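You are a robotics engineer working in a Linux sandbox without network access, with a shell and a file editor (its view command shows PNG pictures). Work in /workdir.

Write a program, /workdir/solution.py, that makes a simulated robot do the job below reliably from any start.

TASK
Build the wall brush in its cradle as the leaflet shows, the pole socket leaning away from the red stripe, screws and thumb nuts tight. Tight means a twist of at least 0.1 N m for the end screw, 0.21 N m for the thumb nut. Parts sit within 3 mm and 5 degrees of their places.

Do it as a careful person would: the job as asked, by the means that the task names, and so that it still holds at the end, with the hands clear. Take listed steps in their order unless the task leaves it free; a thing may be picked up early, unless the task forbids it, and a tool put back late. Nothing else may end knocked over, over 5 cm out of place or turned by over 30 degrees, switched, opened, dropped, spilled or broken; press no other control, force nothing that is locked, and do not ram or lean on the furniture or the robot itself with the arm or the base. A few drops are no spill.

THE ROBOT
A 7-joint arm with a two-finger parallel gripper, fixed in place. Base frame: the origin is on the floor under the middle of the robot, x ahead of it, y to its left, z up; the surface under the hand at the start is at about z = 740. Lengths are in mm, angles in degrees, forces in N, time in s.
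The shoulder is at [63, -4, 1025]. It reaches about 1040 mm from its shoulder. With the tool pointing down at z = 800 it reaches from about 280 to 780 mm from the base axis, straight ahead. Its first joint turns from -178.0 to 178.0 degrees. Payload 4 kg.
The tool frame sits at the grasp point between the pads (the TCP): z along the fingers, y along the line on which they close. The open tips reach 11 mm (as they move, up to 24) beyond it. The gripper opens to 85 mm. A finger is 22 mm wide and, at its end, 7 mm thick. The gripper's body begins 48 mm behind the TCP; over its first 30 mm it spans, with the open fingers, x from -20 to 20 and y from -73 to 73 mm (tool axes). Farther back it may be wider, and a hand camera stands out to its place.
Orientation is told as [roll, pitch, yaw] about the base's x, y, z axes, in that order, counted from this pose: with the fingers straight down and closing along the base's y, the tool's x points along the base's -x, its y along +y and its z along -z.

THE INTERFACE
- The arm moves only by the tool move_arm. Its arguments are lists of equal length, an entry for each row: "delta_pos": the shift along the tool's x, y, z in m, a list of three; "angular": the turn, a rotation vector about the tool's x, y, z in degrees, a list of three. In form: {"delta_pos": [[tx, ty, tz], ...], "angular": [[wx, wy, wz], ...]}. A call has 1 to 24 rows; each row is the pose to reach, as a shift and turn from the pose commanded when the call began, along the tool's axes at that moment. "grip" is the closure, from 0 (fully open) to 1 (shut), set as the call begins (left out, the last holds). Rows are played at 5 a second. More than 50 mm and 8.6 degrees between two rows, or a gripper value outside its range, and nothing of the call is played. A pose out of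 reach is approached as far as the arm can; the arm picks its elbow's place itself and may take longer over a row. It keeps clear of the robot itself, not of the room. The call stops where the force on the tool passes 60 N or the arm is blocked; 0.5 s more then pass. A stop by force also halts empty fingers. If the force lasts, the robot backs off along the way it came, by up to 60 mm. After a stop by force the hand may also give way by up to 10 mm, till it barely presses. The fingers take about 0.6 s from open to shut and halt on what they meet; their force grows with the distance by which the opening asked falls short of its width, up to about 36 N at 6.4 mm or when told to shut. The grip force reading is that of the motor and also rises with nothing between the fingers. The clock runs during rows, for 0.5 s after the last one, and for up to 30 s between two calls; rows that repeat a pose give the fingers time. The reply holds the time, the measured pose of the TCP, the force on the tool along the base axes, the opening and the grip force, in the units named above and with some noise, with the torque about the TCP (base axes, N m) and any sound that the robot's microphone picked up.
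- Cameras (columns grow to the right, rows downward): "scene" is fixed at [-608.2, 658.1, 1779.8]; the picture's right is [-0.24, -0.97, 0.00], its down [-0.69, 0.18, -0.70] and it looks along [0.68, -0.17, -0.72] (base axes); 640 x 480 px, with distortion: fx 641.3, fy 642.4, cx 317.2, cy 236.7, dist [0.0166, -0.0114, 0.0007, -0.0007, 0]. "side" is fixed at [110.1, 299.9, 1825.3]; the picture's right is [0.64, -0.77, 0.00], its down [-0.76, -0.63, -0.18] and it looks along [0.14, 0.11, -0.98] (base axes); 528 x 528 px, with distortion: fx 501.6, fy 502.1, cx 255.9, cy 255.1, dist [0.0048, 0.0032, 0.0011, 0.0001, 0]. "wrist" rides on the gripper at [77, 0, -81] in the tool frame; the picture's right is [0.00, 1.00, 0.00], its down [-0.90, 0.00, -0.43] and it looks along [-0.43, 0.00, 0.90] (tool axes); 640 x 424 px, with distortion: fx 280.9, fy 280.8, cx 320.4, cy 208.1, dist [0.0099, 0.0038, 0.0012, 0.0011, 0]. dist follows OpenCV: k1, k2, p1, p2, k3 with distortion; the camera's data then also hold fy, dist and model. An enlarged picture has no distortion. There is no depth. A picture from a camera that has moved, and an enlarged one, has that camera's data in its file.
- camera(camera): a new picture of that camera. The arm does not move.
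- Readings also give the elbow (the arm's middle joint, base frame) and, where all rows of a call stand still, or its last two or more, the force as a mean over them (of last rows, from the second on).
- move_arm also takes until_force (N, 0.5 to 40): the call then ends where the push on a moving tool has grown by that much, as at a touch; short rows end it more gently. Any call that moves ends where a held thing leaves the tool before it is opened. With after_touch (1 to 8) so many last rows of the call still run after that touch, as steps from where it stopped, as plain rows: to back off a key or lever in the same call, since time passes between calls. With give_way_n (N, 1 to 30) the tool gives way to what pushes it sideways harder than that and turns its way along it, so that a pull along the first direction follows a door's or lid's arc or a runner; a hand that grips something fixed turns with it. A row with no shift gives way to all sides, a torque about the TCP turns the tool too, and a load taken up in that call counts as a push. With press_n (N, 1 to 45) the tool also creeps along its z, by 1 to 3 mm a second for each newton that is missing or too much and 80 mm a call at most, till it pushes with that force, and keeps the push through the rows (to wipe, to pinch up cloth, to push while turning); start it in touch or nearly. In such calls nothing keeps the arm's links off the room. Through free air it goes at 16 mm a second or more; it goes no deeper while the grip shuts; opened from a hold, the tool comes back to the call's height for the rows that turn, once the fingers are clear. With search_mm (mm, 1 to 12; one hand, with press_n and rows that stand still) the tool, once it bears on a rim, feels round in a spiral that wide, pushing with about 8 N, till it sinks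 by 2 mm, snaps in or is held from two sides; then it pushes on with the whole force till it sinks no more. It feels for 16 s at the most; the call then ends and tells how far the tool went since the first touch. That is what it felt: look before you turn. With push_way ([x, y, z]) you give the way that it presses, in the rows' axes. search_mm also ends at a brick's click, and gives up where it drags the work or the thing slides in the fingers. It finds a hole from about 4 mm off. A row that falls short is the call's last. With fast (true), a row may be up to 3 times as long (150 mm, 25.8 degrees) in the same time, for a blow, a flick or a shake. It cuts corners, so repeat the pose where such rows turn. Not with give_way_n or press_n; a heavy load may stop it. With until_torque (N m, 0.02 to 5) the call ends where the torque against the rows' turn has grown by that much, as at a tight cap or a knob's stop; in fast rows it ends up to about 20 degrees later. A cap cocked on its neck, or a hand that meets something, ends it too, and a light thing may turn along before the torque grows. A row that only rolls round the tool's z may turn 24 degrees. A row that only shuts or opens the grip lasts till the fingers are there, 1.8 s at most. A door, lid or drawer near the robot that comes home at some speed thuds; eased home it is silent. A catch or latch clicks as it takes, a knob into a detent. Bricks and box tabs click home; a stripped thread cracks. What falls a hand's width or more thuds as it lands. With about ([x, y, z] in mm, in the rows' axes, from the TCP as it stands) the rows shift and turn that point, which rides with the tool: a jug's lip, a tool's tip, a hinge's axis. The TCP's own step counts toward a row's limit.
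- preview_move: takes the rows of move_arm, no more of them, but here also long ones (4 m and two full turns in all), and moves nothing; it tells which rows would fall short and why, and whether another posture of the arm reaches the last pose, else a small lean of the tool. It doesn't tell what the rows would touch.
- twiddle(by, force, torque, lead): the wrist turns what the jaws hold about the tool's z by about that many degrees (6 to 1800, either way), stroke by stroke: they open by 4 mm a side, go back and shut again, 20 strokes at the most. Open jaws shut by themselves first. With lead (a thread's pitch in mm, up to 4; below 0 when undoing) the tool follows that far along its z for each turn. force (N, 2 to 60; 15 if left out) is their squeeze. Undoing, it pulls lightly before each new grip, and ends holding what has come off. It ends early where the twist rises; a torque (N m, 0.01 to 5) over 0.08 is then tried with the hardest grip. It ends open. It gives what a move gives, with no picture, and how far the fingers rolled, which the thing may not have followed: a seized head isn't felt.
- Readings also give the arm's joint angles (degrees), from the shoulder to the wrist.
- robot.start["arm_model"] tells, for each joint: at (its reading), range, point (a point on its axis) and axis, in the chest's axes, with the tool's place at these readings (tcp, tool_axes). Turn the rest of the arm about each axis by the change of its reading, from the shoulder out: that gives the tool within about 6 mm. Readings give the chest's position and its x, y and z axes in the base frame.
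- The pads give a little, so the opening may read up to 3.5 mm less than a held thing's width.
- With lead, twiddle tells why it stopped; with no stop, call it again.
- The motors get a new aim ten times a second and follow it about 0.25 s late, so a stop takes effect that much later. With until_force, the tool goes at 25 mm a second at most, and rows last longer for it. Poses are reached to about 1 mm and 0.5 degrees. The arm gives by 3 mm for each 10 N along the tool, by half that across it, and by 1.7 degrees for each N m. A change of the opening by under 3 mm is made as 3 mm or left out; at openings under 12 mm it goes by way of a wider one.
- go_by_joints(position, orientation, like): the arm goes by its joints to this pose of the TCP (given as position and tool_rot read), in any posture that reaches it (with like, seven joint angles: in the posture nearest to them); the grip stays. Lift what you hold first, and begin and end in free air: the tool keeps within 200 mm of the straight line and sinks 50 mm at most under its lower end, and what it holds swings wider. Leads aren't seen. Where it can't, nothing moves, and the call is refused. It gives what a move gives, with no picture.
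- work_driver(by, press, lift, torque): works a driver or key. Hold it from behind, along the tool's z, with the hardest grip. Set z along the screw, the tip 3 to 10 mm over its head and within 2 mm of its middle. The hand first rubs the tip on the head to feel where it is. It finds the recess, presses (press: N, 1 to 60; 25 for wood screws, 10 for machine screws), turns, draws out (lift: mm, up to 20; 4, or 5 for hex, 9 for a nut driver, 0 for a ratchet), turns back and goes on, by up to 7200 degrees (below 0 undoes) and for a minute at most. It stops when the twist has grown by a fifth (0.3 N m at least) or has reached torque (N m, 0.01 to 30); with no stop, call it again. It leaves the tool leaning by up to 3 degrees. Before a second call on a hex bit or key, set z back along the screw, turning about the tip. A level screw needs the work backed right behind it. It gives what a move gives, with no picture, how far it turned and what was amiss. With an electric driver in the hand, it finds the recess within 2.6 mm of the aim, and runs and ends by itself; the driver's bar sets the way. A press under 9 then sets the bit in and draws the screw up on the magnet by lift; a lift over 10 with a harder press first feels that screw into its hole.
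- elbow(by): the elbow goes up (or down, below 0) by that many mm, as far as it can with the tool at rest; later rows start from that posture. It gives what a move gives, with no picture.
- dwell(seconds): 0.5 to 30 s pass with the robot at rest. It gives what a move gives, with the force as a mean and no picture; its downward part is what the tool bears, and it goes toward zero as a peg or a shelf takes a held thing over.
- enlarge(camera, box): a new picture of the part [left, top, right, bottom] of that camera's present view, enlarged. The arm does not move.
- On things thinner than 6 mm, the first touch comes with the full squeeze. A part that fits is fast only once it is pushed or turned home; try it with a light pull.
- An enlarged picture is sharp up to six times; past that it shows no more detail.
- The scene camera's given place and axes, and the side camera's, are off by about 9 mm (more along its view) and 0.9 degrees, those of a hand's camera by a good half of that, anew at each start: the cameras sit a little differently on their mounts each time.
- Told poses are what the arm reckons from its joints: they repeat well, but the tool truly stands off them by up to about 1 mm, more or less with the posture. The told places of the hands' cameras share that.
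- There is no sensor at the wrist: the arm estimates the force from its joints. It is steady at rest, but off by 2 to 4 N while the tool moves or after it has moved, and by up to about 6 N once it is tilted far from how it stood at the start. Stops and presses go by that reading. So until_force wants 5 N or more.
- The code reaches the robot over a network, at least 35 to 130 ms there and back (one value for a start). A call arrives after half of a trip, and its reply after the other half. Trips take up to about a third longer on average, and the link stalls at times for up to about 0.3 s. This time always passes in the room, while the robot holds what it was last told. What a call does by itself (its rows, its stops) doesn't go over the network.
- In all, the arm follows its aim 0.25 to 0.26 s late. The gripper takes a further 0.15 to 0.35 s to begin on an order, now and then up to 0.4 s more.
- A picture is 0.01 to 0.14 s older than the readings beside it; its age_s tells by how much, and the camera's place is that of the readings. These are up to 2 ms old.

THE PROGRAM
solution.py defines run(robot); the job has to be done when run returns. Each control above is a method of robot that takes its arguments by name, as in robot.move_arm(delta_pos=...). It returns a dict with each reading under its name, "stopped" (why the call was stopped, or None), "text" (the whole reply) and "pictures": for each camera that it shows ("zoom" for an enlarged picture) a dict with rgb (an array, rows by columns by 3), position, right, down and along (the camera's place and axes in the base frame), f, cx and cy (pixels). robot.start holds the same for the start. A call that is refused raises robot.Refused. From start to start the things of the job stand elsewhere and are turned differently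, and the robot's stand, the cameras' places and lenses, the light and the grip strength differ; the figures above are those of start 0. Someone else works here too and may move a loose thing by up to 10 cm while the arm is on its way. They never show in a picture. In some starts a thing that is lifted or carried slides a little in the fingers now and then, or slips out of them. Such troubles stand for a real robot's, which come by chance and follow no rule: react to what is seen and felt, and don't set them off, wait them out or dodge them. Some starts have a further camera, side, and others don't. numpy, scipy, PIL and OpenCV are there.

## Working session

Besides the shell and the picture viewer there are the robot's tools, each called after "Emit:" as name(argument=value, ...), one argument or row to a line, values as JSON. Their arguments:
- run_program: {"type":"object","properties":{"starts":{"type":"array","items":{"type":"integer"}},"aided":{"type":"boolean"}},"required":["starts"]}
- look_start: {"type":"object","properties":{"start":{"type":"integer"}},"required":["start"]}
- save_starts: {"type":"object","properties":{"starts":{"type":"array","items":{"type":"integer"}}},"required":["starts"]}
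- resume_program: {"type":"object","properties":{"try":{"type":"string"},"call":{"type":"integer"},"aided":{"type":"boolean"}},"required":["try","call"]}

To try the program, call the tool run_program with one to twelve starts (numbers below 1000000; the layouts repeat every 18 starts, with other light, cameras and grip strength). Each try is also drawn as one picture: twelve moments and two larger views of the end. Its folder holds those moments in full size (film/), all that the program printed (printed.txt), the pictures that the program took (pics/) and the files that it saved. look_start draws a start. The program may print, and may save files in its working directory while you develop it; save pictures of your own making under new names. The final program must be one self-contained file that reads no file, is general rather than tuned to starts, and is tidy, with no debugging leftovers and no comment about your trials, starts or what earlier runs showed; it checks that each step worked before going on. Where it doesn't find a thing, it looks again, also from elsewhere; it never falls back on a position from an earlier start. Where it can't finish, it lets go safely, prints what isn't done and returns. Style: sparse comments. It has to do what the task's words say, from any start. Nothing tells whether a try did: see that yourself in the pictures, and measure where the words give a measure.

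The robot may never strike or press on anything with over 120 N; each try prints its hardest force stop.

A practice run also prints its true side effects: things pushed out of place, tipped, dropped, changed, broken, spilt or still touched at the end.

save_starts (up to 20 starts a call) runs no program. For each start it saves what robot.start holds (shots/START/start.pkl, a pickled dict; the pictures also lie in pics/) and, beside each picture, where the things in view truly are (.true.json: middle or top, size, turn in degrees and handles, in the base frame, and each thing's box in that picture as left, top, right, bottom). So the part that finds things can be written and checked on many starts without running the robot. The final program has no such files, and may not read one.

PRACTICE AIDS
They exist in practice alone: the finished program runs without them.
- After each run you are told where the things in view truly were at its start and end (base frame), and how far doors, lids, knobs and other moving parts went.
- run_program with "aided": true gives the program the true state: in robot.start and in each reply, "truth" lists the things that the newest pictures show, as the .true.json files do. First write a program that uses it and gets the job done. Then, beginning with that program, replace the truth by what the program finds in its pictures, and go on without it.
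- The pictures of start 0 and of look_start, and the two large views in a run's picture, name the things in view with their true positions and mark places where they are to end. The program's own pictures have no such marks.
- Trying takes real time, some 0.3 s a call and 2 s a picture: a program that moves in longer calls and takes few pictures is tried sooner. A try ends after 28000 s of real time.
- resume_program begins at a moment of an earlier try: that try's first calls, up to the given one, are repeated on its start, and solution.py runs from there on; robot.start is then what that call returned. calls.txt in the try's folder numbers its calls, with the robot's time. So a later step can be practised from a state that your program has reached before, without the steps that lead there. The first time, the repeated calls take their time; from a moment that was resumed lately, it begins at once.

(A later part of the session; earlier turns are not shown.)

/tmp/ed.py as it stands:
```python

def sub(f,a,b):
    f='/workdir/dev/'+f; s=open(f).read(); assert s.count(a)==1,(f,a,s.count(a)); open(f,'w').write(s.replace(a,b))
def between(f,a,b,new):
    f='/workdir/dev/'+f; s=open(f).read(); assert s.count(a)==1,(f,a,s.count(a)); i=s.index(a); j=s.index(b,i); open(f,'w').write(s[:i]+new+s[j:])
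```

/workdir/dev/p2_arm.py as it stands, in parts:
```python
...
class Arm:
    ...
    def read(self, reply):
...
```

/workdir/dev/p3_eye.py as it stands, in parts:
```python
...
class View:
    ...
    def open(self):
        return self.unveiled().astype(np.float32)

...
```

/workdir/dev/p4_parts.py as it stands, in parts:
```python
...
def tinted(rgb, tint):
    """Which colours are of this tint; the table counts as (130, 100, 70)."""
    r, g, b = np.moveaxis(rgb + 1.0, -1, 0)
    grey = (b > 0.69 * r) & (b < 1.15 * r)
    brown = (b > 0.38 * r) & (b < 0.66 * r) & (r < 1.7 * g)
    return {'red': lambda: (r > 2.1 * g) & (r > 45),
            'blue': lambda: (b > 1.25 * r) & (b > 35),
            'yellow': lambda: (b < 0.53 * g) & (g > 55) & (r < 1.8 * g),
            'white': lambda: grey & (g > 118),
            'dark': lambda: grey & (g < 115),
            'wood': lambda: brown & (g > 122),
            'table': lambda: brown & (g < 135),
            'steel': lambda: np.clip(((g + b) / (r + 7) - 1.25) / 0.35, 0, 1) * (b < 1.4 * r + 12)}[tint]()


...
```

```bash
cd /workdir
python3 - <<'E'
exec(open('/tmp/ed.py').read())
sub('p4_parts.py'," * (b < 1.4 * r + 12)}","}")
E
cat > dev/ev.sh <<'E'
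#!/bin/bash
# events of a try: ev.sh TRY FROM TO [width]
grep -E 'DROP|TROUBLE|recognise|perched| sight | plan | pick |done' /workdir/runs/$1/notes.txt | awk -v a=$2 -v b=$3 '$1>=a && $1<=b' | sed -E 's/array//g; s/\. *([],])/\1/g; s/ +/ /g; s/\( ?\[ ?/[/g; s/\]\)/]/g; s/(recognise \[[^)]*\)(, [^)]*\))?).*/\1/; s/(perched \[[^)]*\)(, [^)]*\))?)[^t]*/\1 /; s/(plan [a-z ]+\([0-9]+).*/\1/; s/(pick [a-z ]+[0-9.]+).*/\1/; s/(sight [a-z ]+[-0-9.]+) \[[^]]*\]/\1/' | cut -c1-${4:-150}
E
chmod +x dev/ev.sh; for s in 73 74 75 76 77 78 79 80 84 87 89; do grep -A4 DROP runs/033_start$s/notes.txt | grep DROP | awk '{print $1}' | while read n; do echo -n "$s: "; dev/ev.sh 033_start$s $n $((n+16)) | grep -v -E 'slipped|done' | awk '{ if ($2=="DROP") printf "%s | ", $0; else if ($2=="recognise") printf "R%s%s ", $3,$4; else if ($2=="perched") printf "P%s ", substr($0,index($0,"[")); else if ($2=="sight"||$2=="TROUBLE") {printf "=> %s", substr($0,index($0,$2)); exit} }'; echo; done; done | cut -c1-260
```

```text
73: 48 DROP frame [ -0.5 -20.4 96] 11 | P[(0.93, 0, [367, 385, 766], 10), (0.93, 0, [367, 385, 766], 10) true [ 1.6 -0.8 0.5] y-0 t10] => sight frame 1.00 [true [ 1.2 -0.5 -0.4] y-0 t10]
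73: 231 DROP back [ -5.6 33.7 112] 13 | R[(1.02,0, => sight back 1.00 [true [ 1.5 -0.9 0.5] y0 t0]
73: 277 DROP screw [-89.8 -39. 202.2] 17 | R[(0.51,1, R[(0.7,1, => sight screw 0.92 [true [ 0.5 0.5 -1.3] y-117 t82]
74: 227 DROP screw [-122.6 13.5 110.1] 4 | R[(0.67,1, R[(0.68,1, => sight screw 0.62 [true [-0.6 -0.7 -1.3] y-64 t82]
74: 302 DROP screw [143.5 -32.3 108.8] 12 | R[(0.62,1, R[(0.68,1, => sight screw 1.00 [true [ 0.5 -0.8 -1.3] y-118 t82]
74: 350 DROP socket [ 71. 38.1 137.9] 8 | R[(0.75,1, R[(0.75,1, => sight fallen socket 0.54 [true [0.6 2.9 2.1] y-1 t72]
74: 399 DROP thumb nut [-54.7 0.3 129.5] 4 | R[(0.39,1, P[(0.41, 1, [464, 452, 766], 2), (0.4, 1, [502, 407, 756], 3) true [182.2 88.9 -25.6] y-0 t90] R[(0.38,1, => sight thumb nut 1.00 [true [-0.9 0. 0.5] y-0 t0]
75: 52 DROP frame [-0. 0. 96] 4 | P[(0.97, 0, [466, 387, 789], 0), (0.96, 0, [466, 387, 789], 0) true [0.3 0.2 0.3] y0 t0] => sight frame 1.00 [true [ 0.1 0.2 -0.1] y1 t0]
75: 216 DROP back [ -1.4 26.4 112] 17 | R[(1.03,0, => sight back 0.99 [true [-0.1 0.5 0.5] y0 t0]
75: 276 DROP screw [-83.4 -25.7 104.9] 9 | R[(0.45,1, R[(0.55,1, => sight screw 0.22 [true [ 0.2 1.2 -1.3] y99 t82]
76: 69 DROP white block [-115. 15.8 76] 3 | R[] P[(1.04, 0, [399, 501, 792], 1), (1.03, 0, [399, 501, 792], 1) true [-0.9 0.6 0.4] y1 t0] => sight white block 1.00 [true [-0.9 0.3 0.4] y1 t0]
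76: 358 DROP thumb nut [-50.2 -24. 114.5] 2 | R[(0.55,1, P[(0.75, 0, [403, 397, 746], 39), (0.52, 1, [361, 457, 739], 5) true [ 0.4 0.1 -0.4] y0 t41] => sight thumb nut 1.00 [true [0.9 0.6 0.2] y-0 t41]
77: 64 DROP white block [-148.4 1.2 75.9] 7 | R[(0.59,2, R[(0.68,1, => sight fallen white block 0.51 [true [ 1.9 -5. 3.7] y-3 t82]
78: 71 DROP white block [-113.6 -7.8 76] 20 | R[(0.61,2, R[(0.61,0, => TROUBLE the white block at -96 mm the white block cannot be reached 
78: 246 DROP black block [-99.5 -20.8 106] 7 | R[(0.66,0, R[(0.48,0, R[(0.49,0, P[(0.67, 0, [337, 464, 820], 1), (0.67, 0, [337, 465, 819], 2) true [-64.3 -23.4 -79.7] y14 t0] => sight black block 0.51 [true [-84.7 3. -80.2] y13 t0]
79: 238 DROP screw [-157.7 -1.4 109] 6 | R[(0.56,1, R[(0.58,1, => sight screw 0.73 [true [-0.7 0.2 -1.3] y92 t82]
79: 305 DROP screw [147.1 -10.2 110.3] 7 | R[(0.67,0, R[(0.4,1, R[(0.59,1, => sight screw 0.70 [true [ 1. 1. -1.3] y-115 t82]
79: 372 DROP socket [ 87.1 37.1 110.6] 5 | R[(0.58,0, R[(0.6,0, => sight socket 0.27 [true [19.2 9.8 -2.7] y0 t30]
80: 78 DROP white block [-116.4 18.8 76] 7 | R[(0.66,1, R[(0.51,1, R[(0.6,0, => sight white block 0.17 [true [-3. 4.9 1] y87 t48]
80: 150 DROP black block [-96.9 -23.9 106] 6 | R[(0.54,0, P[(0.78, 0, [366, 443, 765], 2), (0.76, 0, [338, 477, 742], 0) true [-83.3 1.9 -21.3] y55 t90] => sight black block 0.34 [true [-84.4 7.5 -21.2] y55 t90]
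84: 62 DROP frame [ 3.3 -12.5 96] 13 | P[(0.94, 0, [402, 339, 764], 10), (0.94, 0, [402, 339, 764], 10) true [-0.4 -0.1 0.7] y0 t10] => sight frame 0.99 [true [-0.5 -0.2 -0.4] y1 t10]
84: 242 DROP back [-24.1 -1.1 112] 9 | R[(0.64,0, => sight back 0.00 [true [ 25.3 -121.4 0.5] y-23 t162]
84: 392 DROP screw [-84.2 16. 138.1] 9 | R[(0.58,1, R[(0.63,1, => sight screw 0.86 [true [ 0.5 0.1 -1.3] y-88 t82]
87: 69 DROP white block [-120.9 12.7 76] 3 | R[(0.23,0, P[(1.04, 0, [389, 508, 792], 0), (1.03, 0, [389, 508, 792], 0) true [-0.2 1.9 -0] y0 t0] => sight white block 0.98 [true [-0.4 1.9 -0] y0 t0]
87: 116 DROP black block [-117.4 13.1 106] 8 | R[(0.65,1, R[(0.68,1, => sight fallen black block 0.73 [true [-0.1 1.5 -0.2] y0 t81]
89: 273 DROP screw [-135.4 5.3 261.5] 18 | R[(0.6,1, R[(0.66,1, => sight screw 0.51 [true [ 0.7 -0.6 -1.3] y62 t82]
89: 320 DROP screw [154.1 4.2 110.3] 2 | R[(0.26,0, P[(0.86, 1, [472, 61, 807], 0), (0.6, 1, [494, 130, 807], 0) true [-0.9 -1.4 -1.3] y58 t80] => sight screw 1.09 [true [-0.5 -1.2 -1.3] y59 t80]
89: 366 DROP socket [ 12.6 9.5 139] 11 | R[(0.75,1, R[(0.78,1, => sight fallen socket 0.44 [true [-1.2 -0.9 4.4] y0 t75]
89: 429 DROP thumb nut [ 11.9 -35.6 174.4] 14 | R[(0.74,2, R[(0.83,2, => TROUBLE the thumb nut at -54 mm the fallen thumb nut cannot be reached 
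```

```bash
cd /workdir; dev/ev.sh 033_start75 276 330 140 | head -14; echo; dev/ev.sh 033_start87 116 280 150 | head -24; echo;  dev/ev.sh 033_start74 440 480 150 | head -5; ls runs/033_start{77,78,79,80,89,74,87,84}/fit_*recognise.jpg | tr '\n' ' ' | sed 's/runs\/033_start//g; s/fit_0*//g; s/_recognise.jpg//g' | cut -c1-900
```

```text
276 DROP screw [-83.4 -25.7 104.9] 9
276 TROUBLE the screw at -136 mm it slipped from the fingers 
279 recognise [(0.45, 1, [362, 400]), (0.4, 1, [351, 523])
281 recognise [(0.55, 1, [363, 402]), (-0.1, 0, [371, 409])
281 == done recovery 499.70 85
281 plan screw (35
285 sight screw 0.22 [true [ 0.2 1.2 -1.3] y99 t82]
287 recognise [(0.45, 1, [363, 401]), (0.44, 1, [366, 535])
289 recognise [(0.54, 1, [365, 400]), (-0.25, 0, [371, 409])
289 plan screw (31
291 sight screw 0.17 [true [ 3.1 -1.3 -1.3] y79 t82]
293 recognise [(0.47, 1, [365, 535]), (0.47, 1, [363, 401])
295 recognise []
297 recognise [(0.51, 1, [363, 402]), (-0.1, 0, [371, 409])

116 DROP black block [-117.4 13.1 106] 8
116 TROUBLE the black block at -48 mm it slipped from the fingers 
120 recognise [(0.65, 1, [431, 550]), (0.61, 2, [431, 546])
123 recognise [(0.68, 1, [431, 551]), (0.56, 2, [427, 553])
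123 == done recovery 220.40 47
123 plan fallen black block None
126 sight fallen black block 0.73 [true [-0.1 1.5 -0.2] y0 t81]
129 pick fallen black block 46.10
137 plan black block (4
141 sight black block 1.00 [true [-0.7 1.2 0] y-0 t0]
144 pick black block 36.00
159 == done the black block at -48 mm 287.20 53
159 plan yellow block (0
166 sight yellow block 0.99 [true [-0.5 1.1 0] y-0 t0]
169 pick yellow block 36.00
184 == done the yellow block at 0 mm 327.40 54
184 plan fallen black block (20
189 sight fallen black block 0.30 [true [-0.4 1.7 0.1] y-0 t81]
191 recognise [(0.53, 2, [99, 566]), (0.53, 0, [101, 573])
193 recognise [(0.58, 0, [98, 570]), (0.48, 3, [104, 582])
195 recognise [(0.57, 2, [100, 567]), (0.54, 1, [102, 568])
195 plan fallen black block (20
201 sight fallen black block 0.23 [true [-1.8 11.9 -5.1] y90 t81]
203 recognise [(0.63, 1, [102, 568]), (0.54, 2, [104, 572])

445 plan thumb nut None
450 sight thumb nut 0.16 [true [-4.1 -6.3 5.5] y-0 t90]
452 recognise [(0.5, 1, [647, 542]), (0.48, 2, [647, 544])
456 perched [(0.64, 1, [647, 541, 740], 5), (0.53, 1, [675, 615, 841], 11) true [-0.1 -0.4 0.1] y0 t90]
456 plan fallen thumb nut None
74/230 74/232 74/306 74/309 74/353 74/355 74/367 74/369 74/402 74/410 74/452 74/459 74/461 74/464 74/466 74/472 74/474 74/477 74/479 74/485 74/487 74/490 74/492 74/495 74/497 74/500 74/502 77/67 77/69 77/79 77/82 77/91 77/94 77/150 77/152 77/204 77/206 77/212 77/214 77/222 77/224 77/232 77/234 77/240 77/247 77/249 77/253 77/261 77/263 77/265 78/74 78/76 78/79 78/81 78/84 78/86 78/107 78/109 78/115 78/117 78/127 78/129 78/135 78/161 78/169 78/176 78/189 78/200 78/207 78/215 78/217 78/224 78/226 78/233 78/249 78/251 78/253 78/266 78/273 78/281 78/283 78/295 78/298 79/241 79/243 79/308 79/310 79/314 79/360 79/362 79/375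 79/377 79/382 79/384 79/388 79/390 79/394 79/396 79/400 79/402 79/406 79/408 79/412 79/414 79/418 79/420 79/424 79/426 79/430 79/432 79/436 79/438 79/442 79/444 79/448 79/450 79/453 79/455 79/459 79/461 79/465 79/467 79/471 79/473 79/477 79/479 79/483 79/485 79/489 79/491 79
```

```bash
cd /workdir; wc -l dev/p*.py; ls runs | tail -30
```

```text
  199 dev/p1_geo.py
  219 dev/p2_arm.py
  101 dev/p3_eye.py
  136 dev/p4_parts.py
  231 dev/p5_fit.py
  151 dev/p6_chart.py
  242 dev/p7_bench.py
  361 dev/p8_hand.py
  318 dev/p9_job.py
 1958 total
026_start39
027_start39
028_start54
029_start54
030_start54
031_start54
032_start56
032_start58
032_start59
032_start62
032_start63
032_start64
032_start65
032_start67
032_start68
032_start70
032_start71
032_start72
033_start73
033_start74
033_start75
033_start76
033_start77
033_start78
033_start79
033_start80
033_start81
033_start84
033_start87
033_start89
```

```bash
cd /workdir; cat dev/p1_*.py dev/p2_*.py
```

```text
"""Builds the wall brush in its cradle, guided by the wrist camera. Lengths in mm, angles in degrees."""
import collections
import contextlib
import functools
import itertools

import cv2
import numpy as np
from scipy import ndimage
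from scipy.spatial.transform import Rotation

UP = np.array([0.0, 0.0, 1.0])
TOOL_DOWN = np.diag([-1.0, 1.0, -1.0, 1.0])


class Trouble(Exception):
    """A step did not work out."""


# ---------------------------------------------------------------- geometry

def shift(x=0.0, y=0.0, z=0.0):
    T = np.eye(4)
    T[:3, 3] = x, y, z
    return T


def turn(x=0.0, y=0.0, z=0.0):
    """The turn given by a rotation vector."""
    T = np.eye(4)
    T[:3, :3] = cv2.Rodrigues(np.radians(np.array([x, y, z], float)))[0]
    return T


def twist(v):
    return shift(*v[:3]) @ turn(*v[3:6])


def untwist(T):
    return np.r_[T[:3, 3], Rotation.from_matrix(T[:3, :3]).as_rotvec(degrees=True)]


def inv(T):
    out = np.eye(4)
    out[:3, :3] = T[:3, :3].T
    out[:3, 3] = -T[:3, :3].T @ T[:3, 3]
    return out


def apply(T, points):
    return np.asarray(points, float) @ T[:3, :3].T + T[:3, 3]


def norm(v):
    return np.linalg.norm(v, axis=-1)


def unit(v):
    v = np.asarray(v, float)
    return v / np.maximum(norm(v), 1e-9)[..., None]


def wrap(angle, period=360.0):
    return (angle + period / 2) % period - period / 2


def bearing(v):
    return np.degrees(np.arctan2(v[..., 1], v[..., 0]))


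def heading(T):
    return float(bearing(T[:3, 0]))


def slope(T):
    return float(np.degrees(np.arccos(np.clip(T[2, 2], -1, 1))))


def gap(A, B):
    """Distance and angle between two poses."""
    v = untwist(inv(A) @ B)
    return norm(v[:3]), norm(v[3:])


def tool_pose(position, yaw, lean=(0.0, 0.0)):
    """Fingers down at this yaw, then swung so that they point along the level vector lean by its length."""
    return shift(*position) @ turn(lean[1], -lean[0], 0) @ turn(z=yaw) @ TOOL_DOWN


def yaw_and_lean(T):
    z = T[:3, 2]
    lean = unit(z[:2]) * np.degrees(np.arccos(np.clip(-z[2], -1, 1)))
    return heading(turn(-lean[1], lean[0], 0) @ T @ TOOL_DOWN), lean


def polar(radius, angle):
    return radius * np.array([np.cos(np.radians(angle)), np.sin(np.radians(angle))])


def box(x, y, z):
    """A box as (pose, half sizes); each argument is a (low, high) pair or a half size."""
    ends = np.array([(-a, a) if np.isscalar(a) else sorted(a) for a in (x, y, z)], float)
    return shift(*ends.mean(1)), (ends[:, 1] - ends[:, 0]) / 2


def bar(a, b, half_x, half_y):
    """A box from a to b, both given as (y, z)."""
    (y, z), (dy, dz) = np.add(a, b) / 2, np.subtract(b, a)
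    return (shift(0, y, z) @ turn(x=-np.degrees(np.arctan2(dy, dz))),
            np.array([half_x, half_y, np.hypot(dy, dz) / 2]))


def placed(T, boxes):
    return [(T @ pose, half) for pose, half in boxes]


def corners(boxes, grow=0.0):
    signs = np.array(list(itertools.product((-1, 1), repeat=3)))
    return [apply(pose, signs * (half + grow)) for pose, half in boxes]


def hull(points):
    return cv2.convexHull(points[:, :2].astype(np.float32))[:, 0]


def skin(boxes, spacing):
    """Points that cover the faces of the boxes."""
    out = []
    for pose, half in boxes:
        axes = [np.linspace(-h, h, int(np.ceil(2 * h / spacing)) + 1) for h in half]
        grid = np.stack(np.meshgrid(*axes), -1).reshape(-1, 3)
        out.append(apply(pose, grid[(np.abs(grid) >= half - 1e-6).any(1)]))
    return np.concatenate(out)


def distance(points, boxes):
    """Signed distance from each point to the nearest box."""
    best = np.full(points.shape[:-1], 1e3, np.float32)
    points = points.astype(np.float32)
    for pose, half in boxes:
        back = inv(pose).astype(np.float32)
        d = np.abs(points @ back[:3, :3].T + back[:3, 3]) - half.astype(np.float32)
        outside = np.maximum(d, 0)
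        deepest = np.maximum(np.maximum(d[..., 0], d[..., 1]), d[..., 2])
        best = np.minimum(best, np.sqrt(np.einsum('...i,...i', outside, outside)) + np.minimum(deepest, 0))
    return best


def inset(outline, points):
    """How far the points lie inside a convex outline."""
    sides = unit(np.roll(outline, -1, 0) - outline)
    inward = sides[:, ::-1] * [-1, 1]
    return (points[..., :2] @ inward.T - (outline * inward).sum(1)).min(-1)


def hidden(eye, points, boxes, margin=0.0):
    """Which points lie behind a box as seen from the eye."""
    out = np.zeros(len(points), bool)
    for pose, half in boxes:
        back = inv(pose)
        start = apply(back, eye)
        ray = apply(back, points) - start
        ray[np.abs(ray) < 1e-9] = 1e-9
        a, b = (-half - margin - start) / ray, (half + margin - start) / ray
        enter, leave = np.minimum(a, b).max(1), np.maximum(a, b).min(1)
        out |= (enter < leave) & (enter > 0) & (enter < 1)
    return out


# ---------------------------------------------------------------- the hand

def fingertip(opening):
    """How far the tips reach beyond the TCP."""
    return float(np.sqrt(57.5 ** 2 - (opening / 2 - 5.7) ** 2) - 33.3)


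def finger_boxes(opening):
    tip, out = fingertip(opening), []
    knuckle = np.array([62, -63 - 24 * opening / 85])
    for side in (1, -1):
        y, mirror = side * opening / 2, np.array([side, 1])
        out += [box(11, (y, y + side * 7.5), (tip - 16, tip)),
                box(11, (y, y + side * 13), (tip - 38, tip - 16)),
                box(14, (y, y + side * 27), (tip - 56, tip - 38)),
                bar((y + side * 24, tip - 46), knuckle * mirror, 14, 9),
                bar((y + side * 8, tip - 44), (side * 13, -77), 20, 7)]
    return out


PALM = [box(20, 45, (-100, -52)), box(36, 40, (-142, -72))]
HAND_BODY = PALM + [box(44, 44, (-355, -142)), box((35, 90), 48, (-172, -132)), box((-60, -35), 24, (-150, -95)),
                    box((62, 108), 17, (-116, -72)), box((35, 75), 10, (-135, -95))]
BODY_POINTS = skin(HAND_BODY, 23)


@functools.lru_cache(None)
def finger_points(opening):
    fingers = finger_boxes(opening)
    return np.r_[skin(fingers[::5], 5.6), skin(fingers, 14)]


# ---------------------------------------------------------------- the arm

class Arm:
    """Reads the robot, tells what it can reach and plays paths."""

    def __init__(self, robot):
        self.robot = robot
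        self.read(robot.start)
        model = robot.start['arm_model']
        points = np.array(model['point']) + robot.start['chest position']
        self.shoulder = np.r_[points[0, :2], points[1, 2]]
        self.upper, self.fore = norm(points[3] - points[1]), norm(points[5] - points[3])
        self.hand = norm(np.array(model['tcp']) - model['point'][5])
        self.asked, self.load, self.bumped = self.opening, None, False

    def read(self, reply):
        self.reply = reply
        if reply.get('position') is not None:
            self.pose = shift(*reply['position'])
            self.pose[:3, :3] = Rotation.from_euler('xyz', reply['tool_rot'], degrees=True).as_matrix()
            self.pose = self.pose @ TOOL_DOWN
            self.opening = reply['gripper_width']
            self.force = np.array(reply['contact_force'])
            self.joints = np.array(reply['joint angles'])
            self.elbow = np.array(reply['elbow'])
        return reply

    def call(self, control, **arguments):
        try:
            reply = self.read(getattr(self.robot, control)(**arguments))
        except self.robot.Refused as refusal:
            raise Trouble(f'{control} was refused: {refusal}')
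        if self.load is not None and self.opening < self.load - 3.5:
            self.load = None
            raise Trouble('it slipped from the fingers')
        return reply

    def posture(self, poses):
        """Joint angles and elbow places for these poses, with the elbow at its highest."""
        poses = np.asarray(poses).reshape(-1, 4, 4)
        z, y = poses[:, :3, 2], poses[:, :3, 1]
        d = poses[:, :3, 3] - self.hand * z - self.shoulder
        a, b, length = self.upper, self.fore, norm(d)
        bend = np.arccos(np.clip((length ** 2 - a * a - b * b) / (2 * a * b), -1, 1))
        pitch = np.arccos(d[:, 2] / length) - np.arctan2(b * np.sin(bend), a + b * np.cos(bend))
        out = unit(d * [1, 1, 0])
        across = np.cross(UP, out)
        elbow = self.shoulder + a * (out * np.sin(pitch)[:, None] + UP * np.cos(pitch)[:, None])
        fore = out * np.sin(pitch + bend)[:, None] + UP * np.cos(pitch + bend)[:, None]
        hinge = unit(np.cross(fore, z))

        def between(u, v, axis):
            return np.arctan2((np.cross(u, v) * axis).sum(1), (u * v).sum(1))

        angles = [np.radians(bearing(d)), pitch, 0 * pitch, bend, between(across, hinge, -fore),
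                  between(fore, z, hinge), between(hinge, -y, -z)]
        return np.degrees(np.stack(angles, 1)), elbow

    def slack(self, poses):
        """Degrees that each pose leaves to the nearest joint limit or singularity."""
        q = self.posture(poses)[0]
        return np.min([q[:, 3] - 12, 2 * (144 - q[:, 3]), 160 - np.abs(q[:, 4]), 113 - q[:, 5],
                       q[:, 5] - 3 - np.minimum(np.abs(q[:, 4]) / 4, 13), 166 - np.abs(q[:, 6])], 0)

    def within_reach(self, pose):
        """The pose, drawn in or pushed out as far as the arm's length asks."""
        d = pose[:3, 3] - self.hand * pose[:3, 2] - self.shoulder
        spans = [self.upper ** 2 + self.fore ** 2 + 2 * self.upper * self.fore * np.cos(np.radians(bend))
                 for bend in (143, 12.5)]
        near, far = np.sqrt(np.maximum(np.array(spans) - d[2] ** 2, 1))
        radius = norm(d[:2])
        return shift(*(unit(d[:2]) * (np.clip(radius, near, far) - radius))) @ pose

    def raise_elbow(self):
        drop = self.posture(self.pose)[1][0, 2] - self.elbow[2]
        if drop > 6:
            self.call('elbow', by=float(drop + 5))

    def play(self, poses, rest=1, **options):
        """One row for each pose; returns why the arm stopped, or None."""
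        poses = list(poses) + [poses[-1]] * rest
        while poses:
            count = min(len(poses), 24)
            rows = np.array([untwist(inv(self.pose) @ pose) for pose in poses[:count]])
            far = np.flatnonzero(norm(rows[:, 3:]) > 100)
            count = far[0] if len(far) else count
            reply = self.call('move_arm', delta_pos=(rows[:count, :3] / 1000).tolist(),
                              angular=rows[:count, 3:].tolist(), **options)
            if reply['stopped']:
                return reply['stopped']
            if poses[count:] and np.greater(gap(self.pose, poses[count - 1]), (12, 2)).any():
                return 'a row fell short'
            poses = poses[count:]
        return None

    def line(self, goal, step=25.0, spin=6.0, **options):
        v = untwist(inv(self.pose) @ goal)
        count = int(np.ceil(max(norm(v[:3]) / step, norm(v[3:]) / spin, 1)))
        return self.play([self.pose @ twist(v * (i + 1) / count) for i in range(count)], **options)

    def settle(self, goal, within=0.5, point=(0, 0, 0)):
        """Brings this point of the tool to its place; very short moves are not followed, so each starts from above."""
        if max(gap(self.pose, goal)) > 7:
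            self.line(shift(z=4) @ goal, step=15)
        aim = goal
        for count in range(10):
            if self.play([shift(z=4) @ aim, aim]):
                raise Trouble('the hand met something')
            off, askew = apply(goal, point) - apply(self.pose, point), untwist(inv(self.pose) @ goal)[3:]
            if norm(off[:2]) < within * max(count / 4, 1) and norm(askew) < 0.7:
                return
            aim = shift(*0.7 * off) @ self.pose @ shift(*point) @ turn(*0.6 * askew) @ shift(*np.negative(point))

    def grip(self, opening):
        self.asked, self.load = opening, None
        self.play([self.pose], rest=4, grip=float(np.clip(1 - opening / 85, 0, 1)))

    def roll(self, by, step, **options):
        """Turns the hand about its z in rows of this step."""
        angles = np.linspace(0, by, int(np.ceil(abs(by) / step)) + 1)[1:]
        self.call('move_arm', delta_pos=[[0, 0, 0] for _ in angles],
                  angular=[[0, 0, float(angle)] for angle in angles], **options)

    def sweep(self, start, goal, laps=0):
        """Poses from start to goal, a row apart, turning the long way round if laps is not 0."""
        (yaw0, lean0), (yaw1, lean1) = yaw_and_lean(start), yaw_and_lean(goal)
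        spin, way = wrap(yaw1 - yaw0) + 360 * laps, goal[:3, 3] - start[:3, 3]
        count = int(np.ceil(max(norm(way) / 28, np.hypot(spin, norm(lean1 - lean0)) / 6, 1)))
        return [self.within_reach(tool_pose(start[:3, 3] + t * way, yaw0 + t * spin, lean0 + t * (lean1 - lean0)))
                for t in np.arange(1, count) / count] + [goal]

    def link(self, start, goal):
        """A sweep that the joints can follow, or None."""
        for laps in (0, 1, -1):
            path = self.sweep(start, goal, laps)
            q = self.posture([start] + path)[0]
            if self.slack(path).min() > min(-1, self.slack(start)[0] - 1) and np.abs(np.diff(q, axis=0)).max() < 40:
                return path
        return None

    def clearance(self, poses, points, boxes):
        """For each pose, the least distance of the points (tool frame) and the forearm from the boxes."""
        poses = np.asarray(poses).reshape(-1, 4, 4)
        wrist, elbow = poses[:, :3, 3] - self.hand * poses[:, :3, 2], self.posture(poses)[1]
        forearm = wrist[:, None] + np.linspace(0, 1, 7)[:, None] * (elbow - wrist)[:, None]
        cloud = points @ poses[:, :3, :3].transpose(0, 2, 1) + poses[:, None, :3, 3]
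        low, high = cloud.min((0, 1)), cloud.max((0, 1))
        near = [(pose, half) for pose, half in boxes
                if (np.abs(pose[:3, 3] - (low + high) / 2) - np.abs(pose[:3, :3]) @ half < (high - low) / 2 + 45).all()]
        return np.minimum(np.minimum(distance(cloud, near).min(1), distance(forearm, boxes).min(1) - 55), 45)

    def route(self, goal, points, boxes):
        """A free path to the goal: up, over and down, as low as it can be."""
        start = self.pose
        ends = self.clearance([start, goal], points, boxes)

        def free(path, margin):
            steps = np.array([start] + path)
            run = np.cumsum(norm(np.diff(steps[:, :3, 3], axis=0))
                            + 100 * norm(np.diff(steps[:, :3, :2], axis=0).reshape(-1, 6)))
            need = np.minimum(np.minimum(ends[0] - 2 + 0.2 * run, ends[1] - 2 + 0.2 * (run[-1] - run)), margin)
            return (self.clearance(path, points, boxes) >= need).all()

        def raised(pose, height):
            return self.within_reach(shift(z=max(height - pose[2, 3], 0)) @ pose)

        def candidates():
            yield 22, [goal]
            base = max(start[2, 3], goal[2, 3])
            for margin, extra in itertools.product((22, 10), (0, 30, 60, 100, 150, 210, 280)):
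                yield margin, [raised(start, base + extra), raised(goal, base + extra), goal]
            random = np.random.default_rng(0)
            for margin in np.linspace(22, 4, 300):
                height = base + random.uniform(0, 280)
                middle = (start[:3, 3] + goal[:3, 3]) / 2 + random.normal(0, 110, 3)
                via = tool_pose([*middle[:2], height], random.uniform(0, 360), random.normal(0, 14, 2))
                yield margin, [raised(start, random.uniform(start[2, 3], height)), self.within_reach(via),
                               raised(goal, random.uniform(goal[2, 3], height)), goal]

        for margin, stops in candidates():
            path = []
            for stop in stops:
                last = path[-1] if path else start
                leg = [] if path and max(gap(last, stop)) < 0.01 else self.link(last, stop)
                if leg is None:
                    break
                path += leg
            else:
                if free(path, margin):
                    return path
        raise Trouble('no free way was found')

    def travel(self, goal, points, boxes):
        for _ in range(4):
            path = self.route(goal, points, boxes)
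            while path:
                stopped = self.play(path[:14], rest=0 if path[14:] else 1)
                if stopped and 'force' in stopped:
                    self.bumped = True
                    raise Trouble('the hand met something on its way')
                self.raise_elbow()
                if stopped or gap(self.pose, path[:14][-1])[0] > 12:
                    break
                path = path[14:]
            if max(gap(self.pose, goal)) < 3:
                return
            self.mend_posture()
        raise Trouble('the arm did not get to its goal')

    def mend_posture(self):
        """Brings the joints back to the elbow-up posture that all plans assume."""
        wanted = self.posture(self.pose)[0][0]
        wanted[6] = np.clip(wanted[6], -172, 172)
        if np.abs(wanted - self.joints).max() > 45:
            angles = Rotation.from_matrix((self.pose @ TOOL_DOWN)[:3, :3]).as_euler('xyz', degrees=True)
            self.call('go_by_joints', position=self.pose[:3, 3].tolist(), orientation=angles.tolist(),
                      like=wanted.tolist())
```

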